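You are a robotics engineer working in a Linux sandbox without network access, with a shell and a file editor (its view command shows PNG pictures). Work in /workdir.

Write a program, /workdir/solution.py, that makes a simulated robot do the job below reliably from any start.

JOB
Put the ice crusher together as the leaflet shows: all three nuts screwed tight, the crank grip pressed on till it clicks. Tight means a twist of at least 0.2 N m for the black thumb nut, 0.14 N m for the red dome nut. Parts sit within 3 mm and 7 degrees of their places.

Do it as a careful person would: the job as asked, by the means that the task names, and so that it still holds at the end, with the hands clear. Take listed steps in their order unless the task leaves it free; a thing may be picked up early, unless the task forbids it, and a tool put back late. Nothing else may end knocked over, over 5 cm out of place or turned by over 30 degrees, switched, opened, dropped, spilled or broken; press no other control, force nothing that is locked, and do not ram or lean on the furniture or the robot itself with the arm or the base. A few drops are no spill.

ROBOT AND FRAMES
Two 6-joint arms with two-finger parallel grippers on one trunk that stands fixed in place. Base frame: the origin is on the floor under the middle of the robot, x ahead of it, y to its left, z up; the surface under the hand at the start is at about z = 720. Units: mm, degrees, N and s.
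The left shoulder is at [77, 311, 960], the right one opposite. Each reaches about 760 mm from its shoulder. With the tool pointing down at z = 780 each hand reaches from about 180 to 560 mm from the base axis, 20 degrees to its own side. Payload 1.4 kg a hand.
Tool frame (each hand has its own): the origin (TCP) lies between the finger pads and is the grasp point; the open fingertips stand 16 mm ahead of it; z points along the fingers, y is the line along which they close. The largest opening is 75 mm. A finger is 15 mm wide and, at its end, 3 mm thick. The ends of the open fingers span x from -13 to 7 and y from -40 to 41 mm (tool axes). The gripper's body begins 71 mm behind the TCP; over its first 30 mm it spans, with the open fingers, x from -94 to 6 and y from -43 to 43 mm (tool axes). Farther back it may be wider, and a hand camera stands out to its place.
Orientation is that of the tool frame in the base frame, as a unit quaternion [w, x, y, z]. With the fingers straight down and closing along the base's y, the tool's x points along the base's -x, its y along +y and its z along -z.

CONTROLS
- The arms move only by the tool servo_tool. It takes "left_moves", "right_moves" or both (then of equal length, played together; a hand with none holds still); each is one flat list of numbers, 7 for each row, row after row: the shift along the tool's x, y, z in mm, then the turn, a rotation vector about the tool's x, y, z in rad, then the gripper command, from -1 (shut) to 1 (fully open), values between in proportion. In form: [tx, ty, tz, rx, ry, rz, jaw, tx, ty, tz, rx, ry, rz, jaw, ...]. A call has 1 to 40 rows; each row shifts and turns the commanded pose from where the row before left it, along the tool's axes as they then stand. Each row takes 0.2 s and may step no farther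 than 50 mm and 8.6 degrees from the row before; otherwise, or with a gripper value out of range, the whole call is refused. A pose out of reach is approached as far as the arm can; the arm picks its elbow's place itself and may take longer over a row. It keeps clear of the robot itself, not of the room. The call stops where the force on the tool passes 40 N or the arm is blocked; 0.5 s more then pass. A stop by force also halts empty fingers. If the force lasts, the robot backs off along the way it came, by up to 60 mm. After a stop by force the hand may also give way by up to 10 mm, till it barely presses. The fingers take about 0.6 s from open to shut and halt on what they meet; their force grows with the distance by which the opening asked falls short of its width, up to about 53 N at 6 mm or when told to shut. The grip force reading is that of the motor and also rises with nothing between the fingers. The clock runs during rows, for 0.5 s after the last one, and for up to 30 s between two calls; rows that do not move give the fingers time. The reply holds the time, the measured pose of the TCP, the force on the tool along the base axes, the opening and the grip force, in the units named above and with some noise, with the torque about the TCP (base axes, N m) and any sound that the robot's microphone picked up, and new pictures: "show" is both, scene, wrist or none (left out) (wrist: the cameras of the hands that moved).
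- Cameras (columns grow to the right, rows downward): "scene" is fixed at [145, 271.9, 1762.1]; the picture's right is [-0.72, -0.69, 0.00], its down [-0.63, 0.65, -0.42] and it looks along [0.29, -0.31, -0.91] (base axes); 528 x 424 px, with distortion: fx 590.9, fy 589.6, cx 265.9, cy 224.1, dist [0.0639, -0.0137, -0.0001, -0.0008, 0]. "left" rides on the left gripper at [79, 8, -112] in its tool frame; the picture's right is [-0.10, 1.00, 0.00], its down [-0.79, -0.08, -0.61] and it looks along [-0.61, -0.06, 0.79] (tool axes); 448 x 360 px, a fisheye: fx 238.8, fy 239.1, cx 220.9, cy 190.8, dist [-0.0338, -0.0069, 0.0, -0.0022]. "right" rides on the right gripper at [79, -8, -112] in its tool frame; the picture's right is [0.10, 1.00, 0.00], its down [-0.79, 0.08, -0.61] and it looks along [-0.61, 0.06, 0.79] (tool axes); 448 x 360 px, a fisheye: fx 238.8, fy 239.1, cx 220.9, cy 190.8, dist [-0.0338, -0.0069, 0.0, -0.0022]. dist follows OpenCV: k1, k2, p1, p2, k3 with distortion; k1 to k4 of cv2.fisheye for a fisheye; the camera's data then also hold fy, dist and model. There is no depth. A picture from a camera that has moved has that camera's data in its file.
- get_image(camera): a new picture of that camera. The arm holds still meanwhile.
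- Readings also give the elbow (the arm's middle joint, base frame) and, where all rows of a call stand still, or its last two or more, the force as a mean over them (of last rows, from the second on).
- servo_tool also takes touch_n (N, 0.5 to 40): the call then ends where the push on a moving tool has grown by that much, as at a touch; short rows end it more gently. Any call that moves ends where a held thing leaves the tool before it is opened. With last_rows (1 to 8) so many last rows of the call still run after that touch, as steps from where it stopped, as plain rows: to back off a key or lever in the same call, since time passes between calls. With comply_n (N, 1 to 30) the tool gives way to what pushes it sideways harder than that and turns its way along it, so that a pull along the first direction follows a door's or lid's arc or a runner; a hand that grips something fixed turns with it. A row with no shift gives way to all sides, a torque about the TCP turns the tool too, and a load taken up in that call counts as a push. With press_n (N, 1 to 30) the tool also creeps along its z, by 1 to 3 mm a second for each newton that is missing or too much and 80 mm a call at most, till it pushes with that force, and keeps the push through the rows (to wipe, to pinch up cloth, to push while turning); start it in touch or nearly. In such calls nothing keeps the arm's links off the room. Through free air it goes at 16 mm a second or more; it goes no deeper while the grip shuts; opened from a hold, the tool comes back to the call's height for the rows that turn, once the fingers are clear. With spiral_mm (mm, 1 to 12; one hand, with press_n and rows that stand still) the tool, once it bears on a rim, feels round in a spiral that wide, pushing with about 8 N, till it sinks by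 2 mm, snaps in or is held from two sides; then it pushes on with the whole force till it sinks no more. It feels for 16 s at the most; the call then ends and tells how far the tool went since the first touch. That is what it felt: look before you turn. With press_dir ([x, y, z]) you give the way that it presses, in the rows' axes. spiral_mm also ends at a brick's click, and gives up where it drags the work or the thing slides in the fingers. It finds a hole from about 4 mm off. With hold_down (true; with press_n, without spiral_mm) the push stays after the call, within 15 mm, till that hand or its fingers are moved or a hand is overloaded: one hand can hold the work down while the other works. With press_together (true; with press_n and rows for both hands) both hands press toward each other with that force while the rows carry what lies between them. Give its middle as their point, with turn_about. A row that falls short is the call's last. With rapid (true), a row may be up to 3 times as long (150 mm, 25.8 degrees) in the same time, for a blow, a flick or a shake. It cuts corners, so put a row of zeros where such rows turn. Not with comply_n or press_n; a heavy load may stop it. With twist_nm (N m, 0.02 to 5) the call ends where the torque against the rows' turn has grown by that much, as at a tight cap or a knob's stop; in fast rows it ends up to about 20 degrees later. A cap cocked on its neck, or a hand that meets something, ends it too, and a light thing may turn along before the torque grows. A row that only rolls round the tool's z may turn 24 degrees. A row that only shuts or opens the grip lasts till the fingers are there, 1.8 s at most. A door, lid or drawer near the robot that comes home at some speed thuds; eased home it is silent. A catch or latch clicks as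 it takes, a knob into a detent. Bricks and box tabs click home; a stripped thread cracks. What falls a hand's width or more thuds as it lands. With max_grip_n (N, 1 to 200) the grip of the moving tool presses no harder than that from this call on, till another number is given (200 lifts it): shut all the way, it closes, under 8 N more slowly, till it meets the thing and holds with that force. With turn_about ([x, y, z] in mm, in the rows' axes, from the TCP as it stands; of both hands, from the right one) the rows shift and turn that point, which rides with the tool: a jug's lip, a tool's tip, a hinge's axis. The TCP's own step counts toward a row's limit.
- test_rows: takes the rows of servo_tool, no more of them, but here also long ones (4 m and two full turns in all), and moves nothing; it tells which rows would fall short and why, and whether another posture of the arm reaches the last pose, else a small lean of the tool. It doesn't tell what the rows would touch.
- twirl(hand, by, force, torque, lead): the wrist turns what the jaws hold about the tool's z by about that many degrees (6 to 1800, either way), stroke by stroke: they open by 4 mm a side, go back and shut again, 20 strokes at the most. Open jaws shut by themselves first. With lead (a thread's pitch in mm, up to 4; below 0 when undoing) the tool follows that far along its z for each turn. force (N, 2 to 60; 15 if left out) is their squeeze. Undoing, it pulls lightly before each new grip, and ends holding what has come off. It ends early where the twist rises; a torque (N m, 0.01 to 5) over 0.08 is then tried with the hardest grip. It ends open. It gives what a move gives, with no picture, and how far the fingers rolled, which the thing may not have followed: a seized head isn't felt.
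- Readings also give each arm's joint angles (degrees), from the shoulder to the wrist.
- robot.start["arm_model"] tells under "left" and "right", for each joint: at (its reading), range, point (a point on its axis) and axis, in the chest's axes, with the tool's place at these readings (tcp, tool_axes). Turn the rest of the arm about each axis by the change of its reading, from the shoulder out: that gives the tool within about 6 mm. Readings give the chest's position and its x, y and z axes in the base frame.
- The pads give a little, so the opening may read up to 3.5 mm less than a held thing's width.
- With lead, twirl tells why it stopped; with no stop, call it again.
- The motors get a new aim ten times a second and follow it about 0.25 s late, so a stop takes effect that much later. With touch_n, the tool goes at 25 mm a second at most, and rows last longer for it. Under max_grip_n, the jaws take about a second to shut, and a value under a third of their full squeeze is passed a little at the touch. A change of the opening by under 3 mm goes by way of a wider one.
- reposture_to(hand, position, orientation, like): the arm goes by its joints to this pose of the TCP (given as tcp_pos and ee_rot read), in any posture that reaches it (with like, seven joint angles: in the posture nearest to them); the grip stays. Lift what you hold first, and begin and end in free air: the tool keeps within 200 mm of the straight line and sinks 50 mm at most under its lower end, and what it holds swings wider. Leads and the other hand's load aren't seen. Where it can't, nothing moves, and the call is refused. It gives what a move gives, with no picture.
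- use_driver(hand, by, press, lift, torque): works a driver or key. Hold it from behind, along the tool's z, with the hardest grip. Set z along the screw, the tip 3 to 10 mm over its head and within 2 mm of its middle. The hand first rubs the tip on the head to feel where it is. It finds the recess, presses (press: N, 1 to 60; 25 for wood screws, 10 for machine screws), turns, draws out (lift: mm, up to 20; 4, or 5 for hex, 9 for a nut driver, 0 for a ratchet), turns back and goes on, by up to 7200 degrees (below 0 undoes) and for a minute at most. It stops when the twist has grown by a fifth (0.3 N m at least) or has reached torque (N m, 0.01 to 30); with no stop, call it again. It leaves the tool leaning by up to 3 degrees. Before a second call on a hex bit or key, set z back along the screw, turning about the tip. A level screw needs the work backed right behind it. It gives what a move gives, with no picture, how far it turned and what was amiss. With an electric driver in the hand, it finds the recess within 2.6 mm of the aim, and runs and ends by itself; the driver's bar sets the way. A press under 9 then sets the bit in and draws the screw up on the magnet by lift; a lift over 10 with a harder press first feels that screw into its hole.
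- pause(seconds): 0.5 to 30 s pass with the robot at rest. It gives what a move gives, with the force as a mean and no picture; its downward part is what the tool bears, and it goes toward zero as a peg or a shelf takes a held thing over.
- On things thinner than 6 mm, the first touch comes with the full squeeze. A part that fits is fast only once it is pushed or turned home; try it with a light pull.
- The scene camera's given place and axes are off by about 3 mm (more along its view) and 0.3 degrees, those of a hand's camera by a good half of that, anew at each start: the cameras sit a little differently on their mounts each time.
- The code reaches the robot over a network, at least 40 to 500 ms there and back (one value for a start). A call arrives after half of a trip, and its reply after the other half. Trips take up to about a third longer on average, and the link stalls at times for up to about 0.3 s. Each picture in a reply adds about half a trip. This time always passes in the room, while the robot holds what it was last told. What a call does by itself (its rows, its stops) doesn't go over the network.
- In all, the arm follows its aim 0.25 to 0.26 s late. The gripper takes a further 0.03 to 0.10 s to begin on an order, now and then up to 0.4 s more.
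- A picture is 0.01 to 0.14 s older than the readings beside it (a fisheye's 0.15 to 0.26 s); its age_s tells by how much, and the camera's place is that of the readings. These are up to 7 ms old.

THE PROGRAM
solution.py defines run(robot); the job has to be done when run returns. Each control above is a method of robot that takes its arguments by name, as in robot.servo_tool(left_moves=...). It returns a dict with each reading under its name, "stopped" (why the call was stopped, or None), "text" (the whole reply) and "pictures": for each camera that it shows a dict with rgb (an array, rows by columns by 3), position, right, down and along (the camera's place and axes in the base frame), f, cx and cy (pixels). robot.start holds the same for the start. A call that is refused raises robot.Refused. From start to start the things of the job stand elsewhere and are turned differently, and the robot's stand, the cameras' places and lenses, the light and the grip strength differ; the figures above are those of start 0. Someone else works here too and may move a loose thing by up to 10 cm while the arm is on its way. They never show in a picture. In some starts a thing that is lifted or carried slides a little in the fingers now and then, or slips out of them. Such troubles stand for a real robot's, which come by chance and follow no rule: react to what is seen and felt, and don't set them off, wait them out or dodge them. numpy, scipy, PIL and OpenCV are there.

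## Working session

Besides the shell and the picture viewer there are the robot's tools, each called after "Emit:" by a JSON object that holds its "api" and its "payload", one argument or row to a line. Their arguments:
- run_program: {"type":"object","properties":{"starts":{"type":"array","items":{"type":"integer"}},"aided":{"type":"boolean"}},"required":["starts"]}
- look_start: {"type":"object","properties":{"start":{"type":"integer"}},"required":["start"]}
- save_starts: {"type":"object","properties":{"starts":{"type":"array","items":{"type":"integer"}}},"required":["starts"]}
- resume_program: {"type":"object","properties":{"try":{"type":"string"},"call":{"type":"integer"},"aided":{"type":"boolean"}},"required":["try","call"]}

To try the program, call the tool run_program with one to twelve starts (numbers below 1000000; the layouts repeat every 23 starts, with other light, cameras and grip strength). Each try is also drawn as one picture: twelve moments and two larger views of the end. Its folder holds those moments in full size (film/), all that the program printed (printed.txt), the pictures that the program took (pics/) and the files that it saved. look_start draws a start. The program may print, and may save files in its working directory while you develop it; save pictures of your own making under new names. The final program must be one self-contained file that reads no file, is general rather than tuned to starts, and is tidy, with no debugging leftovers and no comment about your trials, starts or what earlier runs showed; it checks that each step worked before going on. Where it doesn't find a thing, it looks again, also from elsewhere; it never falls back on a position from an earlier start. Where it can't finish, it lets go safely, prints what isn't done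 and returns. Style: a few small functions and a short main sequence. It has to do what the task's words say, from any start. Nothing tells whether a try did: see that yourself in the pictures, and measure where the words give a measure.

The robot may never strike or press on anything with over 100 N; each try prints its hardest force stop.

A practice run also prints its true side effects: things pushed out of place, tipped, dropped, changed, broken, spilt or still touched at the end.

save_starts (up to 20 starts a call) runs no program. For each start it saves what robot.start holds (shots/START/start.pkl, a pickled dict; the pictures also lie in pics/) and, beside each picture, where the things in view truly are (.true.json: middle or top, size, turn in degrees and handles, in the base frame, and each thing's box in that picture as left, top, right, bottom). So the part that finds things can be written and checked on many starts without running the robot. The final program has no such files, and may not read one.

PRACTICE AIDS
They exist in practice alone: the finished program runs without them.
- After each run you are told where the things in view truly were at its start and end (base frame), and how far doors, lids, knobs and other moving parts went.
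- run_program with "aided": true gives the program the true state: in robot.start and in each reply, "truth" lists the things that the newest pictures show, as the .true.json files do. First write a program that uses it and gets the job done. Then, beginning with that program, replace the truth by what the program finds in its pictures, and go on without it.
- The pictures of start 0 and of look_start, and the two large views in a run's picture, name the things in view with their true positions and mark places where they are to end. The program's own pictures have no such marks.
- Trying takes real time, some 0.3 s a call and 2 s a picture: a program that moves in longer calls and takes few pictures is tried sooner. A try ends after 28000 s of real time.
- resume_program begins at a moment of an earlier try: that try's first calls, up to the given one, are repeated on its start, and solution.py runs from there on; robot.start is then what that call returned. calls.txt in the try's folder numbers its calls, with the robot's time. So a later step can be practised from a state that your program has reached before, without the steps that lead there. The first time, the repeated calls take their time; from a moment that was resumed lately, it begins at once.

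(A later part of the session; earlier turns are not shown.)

View /workdir/tmp/m.png

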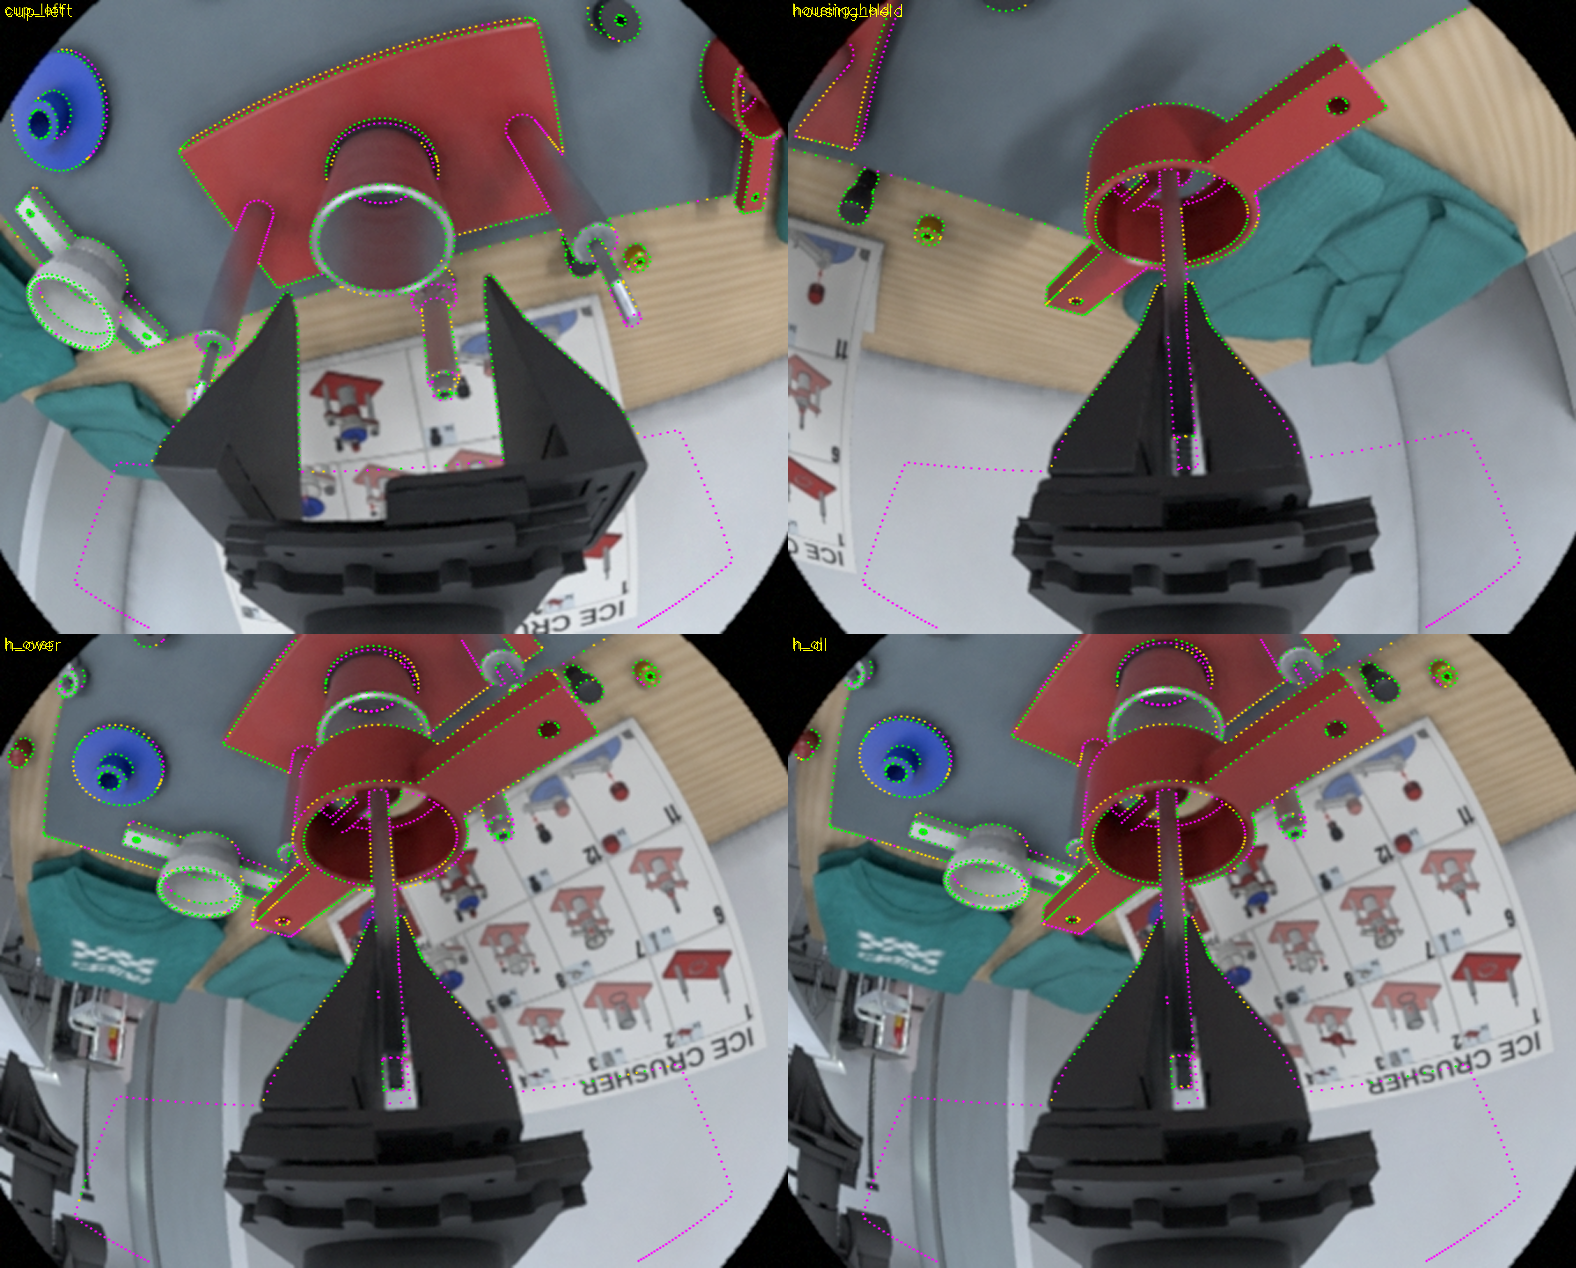

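```bash
cd /workdir && ls . src dev runs && wc -l src/*.py dev/*.py && cat src/00_head.py src/10_solids.py src/20_parts.py
```

```text
.:
dev
pics
runs
shots
solution.py
src
start0
tmp

dev:
__pycache__
base0.py
boxfit.py
exp.py
harness.py
kin0.py
load.py
models0.py
mont.py
probe_head.py
t_arm.py
t_arm2.py
t_crank.py
t_drift.py
t_finger.py
t_finger2.py
t_geom.py
t_hand.py
t_mount.py
t_show.py
t_world.py
tune.py
viz.py

runs:
003_start0
004_start0
005_start0
006_start0
006_start1
007_start0
008_start0

src:
00_head.py
10_solids.py
20_parts.py
30_vision.py
40_arm.py
50_bench.py
60_plan.py
   81 src/00_head.py
  156 src/10_solids.py
   62 src/20_parts.py
  182 src/30_vision.py
  161 src/40_arm.py
  107 src/50_bench.py
   51 src/60_plan.py
   78 dev/base0.py
   43 dev/boxfit.py
   41 dev/exp.py
   54 dev/harness.py
   18 dev/kin0.py
   10 dev/load.py
   51 dev/models0.py
   20 dev/mont.py
   36 dev/probe_head.py
   14 dev/t_arm.py
   38 dev/t_arm2.py
    8 dev/t_crank.py
   15 dev/t_drift.py
   17 dev/t_finger.py
   22 dev/t_finger2.py
   42 dev/t_geom.py
   17 dev/t_hand.py
   17 dev/t_mount.py
    5 dev/t_show.py
   41 dev/t_world.py
   56 dev/tune.py
   20 dev/viz.py
 1463 total
"""Puts the ice crusher together in the leaflet's order.

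The motors' readings are some degrees off, so every pose that matters is measured: models of the parts are
fitted to the edges in the pictures, together with the cameras' own poses.  Units: mm, degrees, N.
"""
import itertools
import re

import cv2
import numpy as np
from scipy import ndimage
from scipy.spatial import ConvexHull
from scipy.spatial.transform import Rotation

DEG = np.pi / 180
UP = np.array([0., 0., 1.])


class Setback(Exception):
    """A step did not work out."""


# ---------------------------------------------------------------- poses (4 x 4 matrices)

def pose(position=(0, 0, 0), turn=np.eye(3)):
    T = np.eye(4)
    T[:3, :3], T[:3, 3] = turn, position
    return T


def shift(x=0., y=0., z=0.):
    return pose((x, y, z))


def spin(axis, degrees):
    """A turn about axis 0, 1 or 2."""
    T, (i, j) = np.eye(4), ((1, 2), (2, 0), (0, 1))[axis]
    T[i, i] = T[j, j] = np.cos(degrees * DEG)
    T[j, i] = np.sin(degrees * DEG)
    T[i, j] = -T[j, i]
    return T


def inv(T):
    return pose(-T[:3, :3].T @ T[:3, 3], T[:3, :3].T)


def moved(T, points):
    return points @ T[:3, :3].T + T[:3, 3]


def from_twist(v):
    """The pose of a shift (mm) and a rotation vector (degrees)."""
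    return pose(v[:3], cv2.Rodrigues(np.asarray(v[3:], float) * DEG)[0])


def to_twist(T):
    return np.r_[T[:3, 3], Rotation.from_matrix(T[:3, :3]).as_rotvec() / DEG]


def unit(v):
    return v / (np.linalg.norm(v, axis=-1, keepdims=True) + 1e-12)


def tilt_of(T):
    return np.arccos(np.clip(T[2, 2], -1, 1)) / DEG


def heading(v):
    return np.arctan2(v[1], v[0]) / DEG


def wrap(degrees, period=360):
    return (degrees + period / 2) % period - period / 2


def firmness(*sigmas):
    """The information matrix of six standard deviations."""
    return np.diag(1 / np.array(sigmas, float) ** 2)


# ---------------------------------------------------------------- shapes

# How each material looks from above and from the side.
LOOKS = {'wood': ((150, 125, 95), (115, 90, 60)), 'mat': ((76, 87, 95), (115, 88, 55)),
         'red': ((150, 48, 48), (100, 26, 26)), 'blue': ((42, 62, 160), (24, 34, 105)),
         'white': ((185, 185, 185), (128, 130, 130)), 'black': ((50, 50, 52), (24, 24, 25)),
         'brass': ((150, 112, 30), (95, 68, 16)), 'steel': ((175, 178, 186), (84, 85, 92)),
         'thread': ((175, 178, 186), (135, 137, 143)), 'hole': ((35, 35, 35), (35, 35, 35)),
         'hand': ((48, 48, 50), (40, 40, 42)), 'paper': ((165, 162, 160), (150, 148, 146))}


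class Lathe:
    """A solid of revolution; its outline (radius, height) runs outward, upward and back."""

    def __init__(self, look, outline, at=(0, 0)):
        self.look, self.at, self.outline = look, np.array([*at, 0.]), np.array(outline, float)
        self.start, self.run = self.outline[:-1], np.diff(self.outline, axis=0)
        self.normal = unit(np.c_[self.run[:, 1], -self.run[:, 0]])

    def hit(self, eye, rays):
        """Distance and surface normal at which each ray from the eye enters."""
        e, (nr, nz) = eye - self.at, self.normal.T
        c, dz = (self.normal * self.start).sum(1) - nz * e[2], nz * rays[:, 2:]
        A = nr ** 2 * (rays[:, :2] ** 2).sum(1, keepdims=True) - dz ** 2
        B = nr ** 2 * (rays[:, :2] @ e[:2])[:, None] + c * dz
        root = np.sqrt(np.maximum(B * B - A * (nr ** 2 * (e[:2] @ e[:2]) - c ** 2), 0))
        t = (-B - np.where(nr < 0, -root, root)) / (A + 1e-15)
        x, y, z = (e[k] + t * rays[:, k:k + 1] for k in range(3))
        r, z = np.sqrt(x * x + y * y) - self.start[:, 0], z - self.start[:, 1]
        along = (r * self.run[:, 0] + z * self.run[:, 1]) / (self.run ** 2).sum(1)
        t = np.where((along >= 0) & (along <= 1) & (abs(r * nr + z * nz) < .05) & (t > 0), t, np.inf)
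        k = np.arange(len(rays)), t.argmin(1)
        return t[k], np.c_[unit(np.c_[x[k], y[k]]) * nr[k[1], None], nz[k[1]]]

    def edges(self, eye, gap):
        """Points and tangents along the rims and the flanks' outlines."""
        points, tangents, e = [], [], eye - self.at
        for r, z in np.unique(self.outline[self.outline[:, 0] > 0], axis=0):
            a = np.linspace(0, 2 * np.pi, int(np.clip(2 * np.pi * r / gap, 8, 90)), endpoint=False)
            points.append(np.c_[r * np.cos(a), r * np.sin(a), 0 * a + z])
            tangents.append(np.c_[-np.sin(a), np.cos(a), 0 * a])
        for (r, z), (dr, dz), (nr, nz) in zip(self.start, self.run, self.normal):
            cos = (r - nz / nr * (e[2] - z)) / np.hypot(*e[:2]) if dz > 0 else 2
            for a in np.arctan2(e[1], e[0]) + np.array([-1, 1]) * np.arccos(cos) if abs(cos) < 1 else ():
                out = np.array([np.cos(a), np.sin(a), 0])
                s = spaced(np.hypot(dr, dz), gap)
                points.append((r + s * dr) * out + (z + s * dz) * UP)
                tangents.append(0 * s + unit(dr * out + dz * UP))
        return np.vstack(points) + self.at, np.vstack(tangents)

    def skin(self, gap):
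        """Points on the surface."""
        rims = np.vstack([self.outline] + [a + spaced(np.hypot(*d), gap) * d for a, d in zip(self.start, self.run)
                                           if np.hypot(*d) > 1.5 * gap])
        turns = [np.linspace(0, 2 * np.pi, int(2 * np.pi * r / gap) + 4, endpoint=False) for r, _ in rims]
        return np.vstack([np.c_[r * np.cos(a), r * np.sin(a), 0 * a + z] for (r, z), a in zip(rims, turns)]) + self.at


class Hull:
    """A convex solid, given by its corners."""

    def __init__(self, look, corners):
        hull = ConvexHull(np.array(corners, float))
        self.look, self.planes = look, np.unique(hull.equations.round(6), axis=0)
        self.corners = hull.points[hull.vertices]
        self.faces, normals = hull.points[hull.simplices], hull.equations[:, :3]
        self.lines = [np.delete(self.faces[i], k, 0) for i, near in enumerate(hull.neighbors)
                      for k, j in enumerate(near) if j > i and normals[i] @ normals[j] < .995]

    def hit(self, eye, rays):
        slope = rays @ self.planes[:, :3].T + 1e-12
        t = -(self.planes[:, :3] @ eye + self.planes[:, 3]) / slope
        enter, leave = np.where(slope < 0, t, -np.inf), np.where(slope > 0, t, np.inf).min(1)
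        first = enter.max(1)
        return np.where((first < leave) & (first > 0), first, np.inf), self.planes[enter.argmax(1), :3]

    def edges(self, eye, gap):
        points = [a + spaced(np.linalg.norm(b - a), gap) * (b - a) for a, b in self.lines]
        return np.vstack(points), np.vstack([0 * p + unit(b - a) for p, (a, b) in zip(points, self.lines)])

    def skin(self, gap):
        points = []
        for face in self.faces:
            n = int(np.linalg.norm(face - face[[1, 2, 0]], axis=1).max() / gap) + 1
            i, j = np.triu_indices(n + 1)
            points.append(np.c_[i, j - i, n - j] / n @ face)
        points = np.vstack(points)
        return points[np.unique((points / gap).round(), axis=0, return_index=True)[1]]

    def distance(self, points):
        """How far points lie outside (a little less off the corners)."""
        return (points @ self.planes[:, :3].T + self.planes[:, 3]).max(-1)


def spaced(length, gap):
    n = int(np.clip(length / gap, 1, 60))
    return (np.arange(n)[:, None] + .5) / n


def box(look, x, y, z):
    return Hull(look, list(itertools.product(x, y, z)))


def prism(look, sides, across, z, at=(0, 0), phase=0):
    """A regular prism, so much across its flats, with a corner at the angle phase."""
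    a, r = (np.arange(sides) * 360 / sides + phase) * DEG, across / 2 / np.cos(np.pi / sides)
    return Hull(look, [(at[0] + r * np.cos(t), at[1] + r * np.sin(t), h) for t in a for h in z])


def tube(look, inner, outer, low, high, at=(0, 0)):
    bore = [(inner, low)] if inner else []
    return Lathe(look, [(inner, low), (outer, low), (outer, high), (inner, high)] + bore, at)


class Body:
    """A frame, maybe with a shape, that hangs from a parent; belief and info are the prior on its local pose."""

    def __init__(self, name, solids=(), local=np.eye(4), parent=None, info=None, gap=4):
        self.name = name
        self.reshape(solids, gap)
        self.put(local, parent, info)

    def reshape(self, solids, gap=7):
        self.solids = list(solids)
        self.skin = np.vstack([s.skin(gap) for s in solids] or [np.zeros((1, 3))])
        self.middle = (self.skin.min(0) + self.skin.max(0)) / 2
        self.radius = np.linalg.norm(self.skin - self.middle, axis=1).max() + 4

    def put(self, local, parent=None, info=None):
        self.local, self.belief, self.parent, self.info = local, local, parent, info

    @property
    def T(self):
        return self.local if self.parent is None else self.parent.T @ self.local

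    def chain(self):
        return [self] + (self.parent.chain() if self.parent else [])


def cast(bodies, eye, rays):
    """What the rays meet: distance, index of the body (-1 for none) and the colour to expect."""
    depth, index = np.full(len(rays), np.inf), np.full(len(rays), -1)
    colour = np.tile(np.array(LOOKS['wood'][0], float), (len(rays), 1))
    for i, body in enumerate(bodies):
        T = body.T
        centre = moved(T, body.middle) - eye
        near = np.flatnonzero(centre @ centre - np.maximum(rays @ centre, 0) ** 2 < body.radius ** 2)
        for solid in body.solids if len(near) else ():
            t, normal = solid.hit(moved(inv(T), eye), rays[near] @ T[:3, :3])
            first = t < depth[near]
            top, side = np.array(LOOKS[solid.look], float)
            depth[near[first]], index[near[first]] = t[first], i
            colour[near[first]] = side + np.clip(normal[first] @ T[2, :3], 0, 1)[:, None] * (top - side)
    return depth, index, colour


# ---------------------------------------------------------------- the parts, each with its foot at the origin

TABLE, BOARD = 720, 729                 # heights
STUD, PIN = 78.2, 63                    # from the shaft to a stud and to the crank's pin
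SIDES = (-1, 1)


def hole(radius, top, at=(0, 0)):
    return tube('hole', 0, radius, top - 1, top + .05, at)


def wings(look, low, high):
    return [solid for s in SIDES for solid in (box(look, (32 * s, 91.3 * s), (-12, 12), (low, high)),
                                               hole(3.3, high, (s * STUD, 0)))]


def post(x):
    return [tube('steel', 0, 9, 13, 111.7, (x, 0)), tube('steel', 0, 2.8, 111.7, 133, (x, 0)),
            tube('thread', 0, 2.8, 133, 146.5, (x, 0))]


SHAPES = {
    'board': [box('mat', (-298, 298), (-147.5, 147.5), (0, 9))],
    'stand': [box('red', (-99.3, 99.3), (-59.3, 59.3), (0, 13.5)), tube('black', 27, 29.5, 13.5, 20.6),
              *post(-STUD), *post(STUD)],
    'cup': [Lathe('steel', [(0, 0), (25, 0), (28.9, 68.3), (25.7, 68.3), (22, 3), (0, 3)]), hole(22, 3)],
    'housing': [tube('red', 29.8, 34.1, 0, 33.8), tube('red', 0, 10, 0, 6), box('red', (-31, 31), (-4, 4), (0, 5.5)),
                tube('steel', 0, 4, 6, 116), tube('thread', 0, 3, 116, 125.5), *wings('red', 23, 33.8)],
    'bush': [tube('brass', 0, 10, 0, 11.7), hole(4, 11.7)],
    'ring': [tube('steel', 23.3, 29.4, 0, 39)],
    'rotor': [Lathe('steel', [(0, 0), (16, 0), (16, 20), (9.5, 27), (9.6, 87.5), (0, 87.5)]),
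              prism('steel', 6, 13.6, (87.5, 97.7), phase=30), hole(4.1, 97.7)],
    'hopper': [Lathe('white', [(30.3, 0), (34, 0), (34, 11.2), (42.7, 35.4), (42.7, 49.5), (39, 49.5), (39, 35.4),
                               (30.3, 11.2), (30.3, 0)]), *wings('white', 0, 11.2)],
    'lid': [Lathe('blue', [(0, 0), (38, 0), (38, 4.7), (44, 4.7), (44, 8.6), (16.8, 8.6), (16.8, 23.7), (0, 23.7)]),
            hole(10.3, 23.7)],
    'crank': [tube('steel', 0, 12.2, 0, 9.3), prism('hole', 6, 13.8, (8.3, 9.35), phase=30),
              box('steel', (10, 70.8), (-5.7, 5.7), (2, 8.2)), tube('steel', 0, 2.4, 8.2, 21, (PIN, 0))],
    'nut': [tube('black', 0, 12.5, 0, 14.6), hole(3.1, 14.6)],
    'dome': [Lathe('red', [(0, 0), (12.2, 0), (12.2, 14.8), (8.1, 18.3), (0, 20)])],
    'grip': [Lathe('black', [(0, 0), (7.4, 0), (7.4, 11), (11.1, 19.3), (11.1, 31), (6, 33.3), (0, 33.8)])],
}


def finger(s):
    """The three convex pieces of a finger whose pad lies at y = 0."""
    tip = [(6.8, 0, 13.7), (6.8, 2.3, 13.7), (.4, 0, 15.8), (.4, 2.3, 15.8), (-8, 0, 12)]
    waist = [(-28.7, .4, -14), (-28.7, 2.4, -14), (6.8, 0, -12.8), (6.8, 7.2, -12.8)]
    knee = [(-44, 1.8, -31), (-44, 6, -31), (-44, 1.8, -70), (-44, 24.3, -70), (-44, 20, -51.6)]
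    front = [(8.7, 21, -51.6), (8.7, 24.3, -70), (8.7, 2, -70)]
    heel = [(-94, 2, -57), (-94, 2, -70), (-94, 20, -70), (-94, 20, -60)]
    return [Hull('hand', np.array(c) * [1, s, 1]) for c in (tip + waist, waist + knee + front, knee + heel)]


def hand_body(s):
    """Palm, motors and camera of the left (1) or right (-1) hand."""
    camera = [(x, 8 * s + y, z) for y in (-15, 15) for x, z in ((65, -118), (88, -100), (104, -121), (81, -139))]
    return [box('hand', (-96, 8), (-46, 46), (-86, -63)), prism('hand', 8, 64, (-150, -86), (-44, 0)),
            prism('hand', 8, 160, (-230, -150), (-44, 0)), box('hand', (-14, 85), (8 * s - 5, 8 * s + 5), (-140, -126)),
            Hull('hand', camera)]
```

```bash
cd /workdir && cat src/30_vision.py
```

```text
# ---------------------------------------------------------------- fitting models to pictures

def camera_pose(picture):
    u, _, v = np.linalg.svd(np.c_[picture['right'], picture['down'], picture['along']])
    return pose(picture['position'], u @ v)


class View:
    """A picture, the Body that took it and the bodies that may be seen in it."""

    def __init__(self, picture, camera, bodies=()):
        self.camera, self.bodies = camera, list(bodies)
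        self.focal, self.centre = np.array([picture['f'], picture['fy']]), np.array([picture['cx'], picture['cy']])
        self.dist, self.fisheye = np.array(picture['dist']), picture['model'] == 'fisheye'
        rgb = np.asarray(picture['rgb'], np.float32)
        lit = ndimage.binary_fill_holes(cv2.blur(rgb.max(2), (3, 3)) > 9) if self.fisheye else np.ones(rgb.shape[:2])
        self.usable = cv2.erode(np.uint8(lit), np.ones((7, 7)), borderValue=0) > 0
        self.rgb = rgb * np.float32(90 / np.median(rgb.mean(2)[self.usable]))
        self.soft = cv2.GaussianBlur(self.rgb, (0, 0), 1.2)

    def bend(self, a):
        """The lens: from the angle off its axis (fisheye) or that angle's tangent to the picture's radius."""
        k = self.dist[:4] if self.fisheye else self.dist[[0, 1, 4]]
        return a * np.polyval([*k[::-1], 1], np.minimum(a, 1.3) ** 2)

    def project(self, points):
        X = moved(inv(self.camera.T), points)
        r = np.hypot(X[..., 0], X[..., 1]) + 1e-9
        a = np.arctan2(r, X[..., 2]) if self.fisheye else r / np.maximum(X[..., 2], 1)
        return X[..., :2] * (self.bend(a) / r)[..., None] * self.focal + self.centre

    def rays(self, pixels):
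        xy = (pixels - self.centre) / self.focal
        a = r = np.linalg.norm(xy, axis=-1, keepdims=True) + 1e-9
        for _ in range(6):
            a = a * r / self.bend(a)
        a = a if self.fisheye else np.arctan(a)
        return np.concatenate([xy / r * np.sin(a), np.cos(a)], -1) @ self.camera.T[:3, :3].T

    def holds(self, pixels):
        return lookup(np.float32(self.usable), pixels) > .5

    def slopes(self, points):
        """Pixels per mm of each point's shift along the base axes."""
        return (self.project(points[:, None] + .01 * np.eye(3)) - self.project(points)[:, None]).swapaxes(1, 2) / .01


def lookup(image, pixels):
    """The image's values at pixels of any shape."""
    flat = np.float32(pixels).reshape(-1, 2)
    if not len(flat):
        return np.zeros(pixels.shape[:-1] + image.shape[2:])
    padded = np.pad(flat, ((0, -len(flat) % 512), (0, 0))).reshape(-1, 512, 2)
    values = cv2.remap(image, padded, None, cv2.INTER_LINEAR).reshape(-1, *image.shape[2:])
    return values[:len(flat)].reshape(pixels.shape[:-1] + image.shape[2:])


class Outline:
    """The points of some bodies at which a view should show a step in colour."""

    def __init__(self, view, bodies, gap=3.5):
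        self.view, self.bodies = view, bodies
        eye, points, tangents, owner = view.camera.T[:3, 3], [], [], []
        for i, body in enumerate(bodies):
            T = body.T
            spacing = gap * max(np.linalg.norm(moved(T, body.middle) - eye), 110) / view.focal[0]
            for solid in body.solids:
                p, t = solid.edges(moved(inv(T), eye), spacing)
                points.append(moved(T, p))
                tangents.append(t @ T[:3, :3].T)
                owner.append(np.full(len(p), i))
        points, tangents, owner = np.vstack(points), np.vstack(tangents), np.concatenate(owner)
        pixels = view.project(points)
        inside = view.holds(pixels)
        points, tangents, owner, pixels = points[inside], tangents[inside], owner[inside], pixels[inside]
        normals = unit(view.project(points + .1 * tangents) - pixels)[:, ::-1] * [1, -1]
        scene = list(bodies) + [b for b in view.bodies if b not in bodies]
        depth, index, colour = cast(scene, eye, view.rays(np.vstack([pixels + .5 * normals, pixels - .5 * normals])))
        n, reach = len(points), np.linalg.norm(points - eye, axis=1)
        gone = depth.reshape(2, n) - reach
        touches = (index.reshape(2, n) == owner) & (gone < 8)
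        hidden = (gone < -np.where(index.reshape(2, n) == owner, 7, 1.5)).any(0)
        keep = touches.any(0) & ~hidden & (np.linalg.norm(colour[:n] - colour[n:], axis=1) > 18)
        self.points, self.pixels, self.normals, self.owner = points[keep], pixels[keep], normals[keep], owner[keep]
        self.colours = colour.reshape(2, n, 3)[:, keep]
        self.local = self.points.copy()
        for i, body in enumerate(bodies):
            self.local[self.owner == i] = moved(inv(body.T), self.points[self.owner == i])

    def search(self, reach):
        """Finds the steps in colour of the expected kind within reach pixels across each point."""
        s = np.arange(-reach - 1.5, reach + 1.6, .5)
        line = self.pixels[:, None] + s[:, None] * self.normals[:, None]
        aside = self.normals[:, None, ::-1] * [1, -1]
        rgb = sum(lookup(self.view.rgb, line + k * aside) for k in (-1, 0, 1)) / 3
        rise, step = (rgb[:, 4:] - rgb[:, :-4]), (self.colours[0] - self.colours[1])[:, None]
        along = (rise * unit(step)).sum(2)
        astray = np.sqrt(np.maximum((rise ** 2).sum(2) - along ** 2, 0))
        before, peak, after = along[:, :-2], along[:, 1:-1], along[:, 2:]
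        worth = np.clip((peak - .6 * astray[:, 1:-1] - 3) / (.3 * np.linalg.norm(step, axis=2) + 8), 0, 1)
        worth *= (peak > before) & (peak >= after) & self.view.holds(line[:, 3:-3])
        offset = s[3:-3] + .25 * (before - after) / np.minimum(before - 2 * peak + after, -1e-6) * (worth > 0)
        best = np.argsort(-worth * np.exp(-.5 * (offset / reach) ** 2), axis=1)[:, :4]
        self.worth, self.offset = np.take_along_axis(worth, best, 1), np.take_along_axis(offset, best, 1)
        return self

    def misfit(self, sigma):
        """For each point: how far the edge lies across it (pixels), and how sure that is."""
        for i, body in enumerate(self.bodies):
            self.points[self.owner == i] = moved(body.T, self.local[self.owner == i])
        gap = self.offset - ((self.view.project(self.points) - self.pixels) * self.normals).sum(1, keepdims=True)
        weight = self.worth * np.exp(-.5 * (gap / sigma) ** 2)
        total = weight.sum(1)
        return (weight * gap).sum(1) / (total + 1e-9), total / (total + .25) * self.worth.max(1, initial=0)

    def flow(self, free):
        """Pixels that each point moves for each mm and degree of each free body's pose."""
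        slope = self.view.slopes(self.points)
        J, seer = np.zeros((len(slope), 2, 6 * len(free))), self.view.camera.chain()
        for k, body in enumerate(free):
            sign = np.array([body in b.chain() for b in self.bodies])[self.owner] - 1. * (body in seer)
            if sign.any():
                T = body.T
                lever = np.cross(self.points[:, None] - T[:3, 3], slope) * DEG
                J[..., 6 * k:6 * k + 6] = sign[:, None, None] * np.dstack([slope @ T[:3, :3], lever @ T[:3, :3]])
        return J

    def likeness(self, pixels, pick=slice(None)):
        """How well the picture shows the picked points' steps in colour at other pixels (0 to 1), coarsely."""
        rise = lookup(self.view.soft, pixels + 2 * self.normals[pick]) - lookup(self.view.soft, pixels - 2 * self.normals[pick])
        step = np.float32(self.colours[0, pick] - self.colours[1, pick])
        along = np.einsum('...ij,ij->...i', rise, unit(step))
        astray = np.sqrt(np.maximum(np.einsum('...j,...j->...', rise, rise) - along ** 2, 0))
        return np.clip((along - .6 * astray) / (.5 * np.linalg.norm(step, axis=1) + 10), 0, 1)


def sweep(views, body, targets=None):
    """Tries poses all over a body's prior and leaves it at the best: the start for a fit from far off."""
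    outlines = [Outline(v, [b for b in v.bodies if b.solids and (targets is None or b in targets)], 5) for v in views]
    spread = np.linalg.cholesky(np.linalg.inv(body.info))
    picks = [slice(0, None, len(o.points) // 300 + 1) for o in outlines]
    flows = [o.flow([body])[pick] @ spread for o, pick in zip(outlines, picks)]
    stack = np.vstack(flows).reshape(-1, 6)
    if len(stack) < 20:
        return
    _, sizes, ways = np.linalg.svd(stack / np.sqrt(len(stack) / 2), full_matrices=False)
    steps = [np.linspace(-2.7, 2.7, 2 * int(min(size * 1.1, 10)) + 1) * (size * 1.1 >= 1) for size in sizes[:4]]
    tries = np.array(list(itertools.product(*steps)))
    tries = tries[np.linalg.norm(tries, axis=1) < 3.2] @ ways[:4]
    score = sum(o.likeness(o.pixels[pick] + np.einsum('nij,kj->kni', flow, tries), pick).sum(1)
                for o, pick, flow in zip(outlines, picks, flows))
    body.local = body.local @ from_twist(spread @ tries[np.argmax(score * (1 - .015 * (tries ** 2).sum(1)))])


def fit(views, free, targets=None, reaches=(6, 3)):
    """Moves the free bodies till the targets' outlines lie on the pictures' edges; gives the information gained."""
    for reach in reaches:
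        seen = [(v, [b for b in v.bodies if b.solids and (targets is None or b in targets)]) for v in views]
        outlines = [Outline(view, bodies).search(reach) for view, bodies in seen if bodies]
        slopes = [np.einsum('ni,nij->nj', o.normals, o.flow(free)) for o in outlines]
        for sigma in np.geomspace(reach / 2, max(reach / 5, .7), 6):
            H, g = np.zeros((6 * len(free),) * 2), np.zeros(6 * len(free))
            for outline, J in zip(outlines, slopes):
                gap, weight = outline.misfit(sigma)
                weight = weight / (1 + .3 * sigma ** 2)
                H, g = H + J.T * weight @ J, g + J.T @ (weight * gap)
            gained = H.copy()
            for k, body in enumerate(free):
                own = slice(6 * k, 6 * k + 6)
                H[own, own] += body.info
                g[own] -= body.info @ to_twist(inv(body.belief) @ body.local)
            for body, step in zip(free, np.linalg.solve(H, g).reshape(-1, 6)):
                body.local = body.local @ from_twist(step)
    return gained


def support(views, body):
    """The share of a body's expected edges that the views show, and the number of points behind that."""
    sure = np.concatenate([Outline(view, [body]).search(2).misfit(.8)[1] for view in views] + [[]])
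    return sure.sum() / (.8 * len(sure) + 1e-9), len(sure)
```

```bash
cd /workdir && cat src/40_arm.py
```

```text
# ---------------------------------------------------------------- the arms

LOWEST, HIGHEST = np.array([-130, -80, 28, -82, -80, -110.]), np.array([130, 112, 168, 83, 80, 110.])
FOREARM, ELBOW_BEND = np.hypot(60, 245), np.arctan2(60, 245)


def forward(q):
    """The tool's pose in the shoulder's frame."""
    return (spin(2, q[0]) @ shift(20) @ spin(1, q[1]) @ shift(z=264) @ spin(1, q[2]) @ shift(-60, 0, 245)
            @ spin(1, q[3]) @ shift(z=74) @ spin(0, -q[4]) @ spin(2, q[5]) @ shift(44, 0, 166.35))


def backward(T):
    """The joint angles for a pose in the shoulder's frame; the elbow is straight if it is too far."""
    wrist = moved(T, np.array([-44, 0, -166.35]))
    M = spin(2, -heading(wrist)) @ T
    lean = np.arctan2(M[0, 2], M[2, 2]) % (2 * np.pi)
    r, z = np.hypot(*wrist[:2]) - 20 - 74 * np.sin(lean), wrist[2] - 74 * np.cos(lean)
    bend = np.arccos(np.clip((r * r + z * z - 264 ** 2 - FOREARM ** 2) / (2 * 264 * FOREARM), -1, 1))
    upper = np.arctan2(r, z) - np.arctan2(FOREARM * np.sin(bend), 264 + FOREARM * np.cos(bend))
    return np.array([heading(wrist) * DEG, upper, bend + ELBOW_BEND, lean - upper - bend - ELBOW_BEND,
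                     np.arcsin(np.clip(M[1, 2], -1, 1)), np.arctan2(M[1, 0], M[1, 1])]) / DEG


def leeway(q):
    """How far the joints are from their limits."""
    return min((q - LOWEST).min(), (HIGHEST - q).min())


def aimed(yaw, pitch):
    """A tool that points down, with its fingers swung ahead by the pitch, toward the heading yaw."""
    return spin(2, yaw) @ spin(1, 180 - pitch)


class Kinematics:
    """Links an arm's readings to its true pose, and learns their errors from the pictures (a Kalman filter).

    The errors: offsets of the joints, of the shoulder and of the tool, and a rest that fades as the arm moves on.
    """
    REST = np.array([1.5, 1.5, 1.5, .3, .3, .3])

    def __init__(self, sign):
        self.shoulder, self.error = shift(60, 300 * sign, 960), np.zeros(24)
        self.last = np.array([0, 35, 90, 45, 0, 0.])
        self.spread = np.diag(np.r_[1, 1, 1, 3, 2.5, 1.5, [12] * 3, [.7] * 3, [1.5] * 3, [.5] * 3, self.REST] ** 2)
        self.learn(self.last, self.shoulder @ forward(self.last), firmness(7, 7, 7, 99, 99, 99))

    def pose_at(self, q, error=None):
        e = self.error if error is None else error
        return self.shoulder @ from_twist(e[6:12]) @ forward(q + e[:6]) @ from_twist(e[12:18] + e[18:])

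    def joints_for(self, T):
        return backward(self.ends[0] @ T @ self.ends[1]) - self.error[:6]

    def slopes(self, q):
        back = inv(self.pose_at(q))
        return np.array([to_twist(back @ self.pose_at(q, self.error + d)) for d in .01 * np.eye(24)]).T / .01

    def expect(self, q):
        """The true pose to expect at these joints, and how firmly."""
        keep = np.r_[np.ones(18), np.full(6, np.exp(-np.linalg.norm(q - self.last) / 30 - .1))]
        self.error, self.last = self.error * keep, q
        self.spread = self.spread * np.outer(keep, keep) + np.diag((1 - keep ** 2) * np.tile(self.REST, 4) ** 2)
        J = self.slopes(q)
        return self.pose_at(q), np.linalg.inv(J @ self.spread @ J.T)

    def learn(self, q, T, gained):
        """Takes in the best guess of the true pose at these joints, and the information that a picture added."""
        J = self.slopes(q)
        cross = self.spread @ J.T
        for _ in range(2):
            self.error = self.error + cross @ np.linalg.solve(J @ cross, to_twist(inv(self.pose_at(q)) @ T))
        self.spread = self.spread - cross @ np.linalg.solve(np.eye(6) + gained @ J @ cross, gained) @ cross.T
        self.ends = inv(self.shoulder @ from_twist(self.error[6:12])), inv(from_twist(self.error[12:18] + self.error[18:]))


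class Arm:
    """One arm with its gripper and camera; its moves make up for the joints' friction."""

    def __init__(self, robot, side):
        self.robot, self.side, self.sign = robot, side, 1 if side == 'left' else -1
        self.model, self.jaw, self.load = Kinematics(self.sign), 1, None
        self.hand, self.hulls = Body('hand'), hand_body(self.sign)
        self.palm = Body('palm', [box('hand', (-94, 8), (-70, 70), (-100, -63))], parent=self.hand, gap=30)
        self.fingers = [Body('finger', finger(s), parent=self.hand, gap=30) for s in SIDES]
        self.slack = np.outer(SIDES, [.35, 1.3, .75, .6, .65, .5])      # lead of the command, going down and up
        self.read(robot.start)
        mount = inv(self.model.shoulder @ forward(self.q)) @ camera_pose(robot.start['pictures'][side])
        self.camera = Body('camera', local=mount, parent=self.hand, info=firmness(1.5, 1.5, 1.5, .01, .01, .01))
        self.command, self.mount = self.q, mount

    def read(self, reply):
        turn = Rotation.from_quat(np.roll(reply[self.side + '_ee_rot'], -1)).as_matrix()
        self.q = backward(inv(self.model.shoulder) @ pose(reply[self.side + '_tcp_pos'], turn))
        self.reply, self.force, self.width = reply, np.array(reply[self.side + '_contact_force']), reply[self.side + '_width']
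        self.hand.put(self.model.pose_at(self.q))
        for s, body in zip(SIDES, self.fingers):
            body.local = shift(y=s * self.width / 2)

    def rows(self, commands):
        """The rows that take the commanded pose through these joint angles."""
        rows, here = [], forward(self.command)
        for there in map(forward, commands):
            step = to_twist(inv(here) @ there)
            count = int(max(np.linalg.norm(step[:3]) / 49, np.linalg.norm(step[3:]) / 8.5)) + 1
            for k in range(count):
                back = from_twist(step * -k / count)[:3, :3]
                rows.append([*back @ step[:3] / count, *step[3:] * DEG / count, self.jaw])
            here = there
        return np.array(rows)

    def send(self, commands, **options):
        rows = self.rows(commands)
        for k in range(0, len(rows), 40):
            self.read(self.robot.servo_tool(**{self.side + '_moves': rows[k:k + 40].ravel().tolist()}, **options))
            cut = self.reply['stopped'] or 'out of reach' in self.reply['text']
            if cut:
                break
        self.command = self.q if cut else commands[-1]
        return not cut

    def follow(self, path, rest=2, **options):
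        """Moves through joint angles, one row each, with the command ahead of each joint by its friction."""
        commands, way, at, start, lead = [], np.zeros(6), self.q, self.q, self.command - self.q
        for q in path:
            moves = abs(q - at) > .08
            way, at = np.where(moves, np.sign(q - at), way), np.where(moves, q, at)
            commands.append(at + np.where(way > 0, self.slack[1], np.where(way < 0, self.slack[0], lead)))
        done = self.send(commands + commands[-1:] * rest, **options)
        if done and rest:
            for row, going in enumerate((way < 0, way > 0)):
                sure = going & (abs(self.q - start) > .15)
                self.slack[row] += .3 * sure * np.clip(self.command - self.q - self.slack[row], -.8, .8)
        return done

    def line(self, T, pace=20):
        """Joint angles along the straight way to a pose, so many mm a row."""
        here = self.hand.T
        step = to_twist(inv(here) @ T)
        count = int(max(np.linalg.norm(step[:3]) / pace, np.linalg.norm(step[3:]) / 7)) + 1
        return [self.model.joints_for(here @ from_twist(step * k / count)) for k in range(1, count + 1)]

    def go(self, T, pace=20, **options):
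        return self.follow(self.line(T, pace), **options)

    def jacobian(self, point):
        """How a point that rides with the hand moves with each joint."""
        own = moved(inv(self.hand.T), point)
        return np.array([moved(self.model.pose_at(self.q + d), own) - point for d in .1 * np.eye(6)]).T / .1

    def nudge(self, point, by, joints):
        """Shifts a point of the hand by these joints alone; the others stay stuck, which spares their jerks."""
        step = np.zeros(6)
        step[joints] = np.linalg.lstsq(self.jacobian(point)[:len(by), joints], by, rcond=None)[0]
        return self.follow([self.q + step])

    def open_to(self, width, force=200):
        self.jaw = float(np.clip(width / 37.5 - 1, -1, 1))
        self.send([self.command], max_grip_n=force)
```

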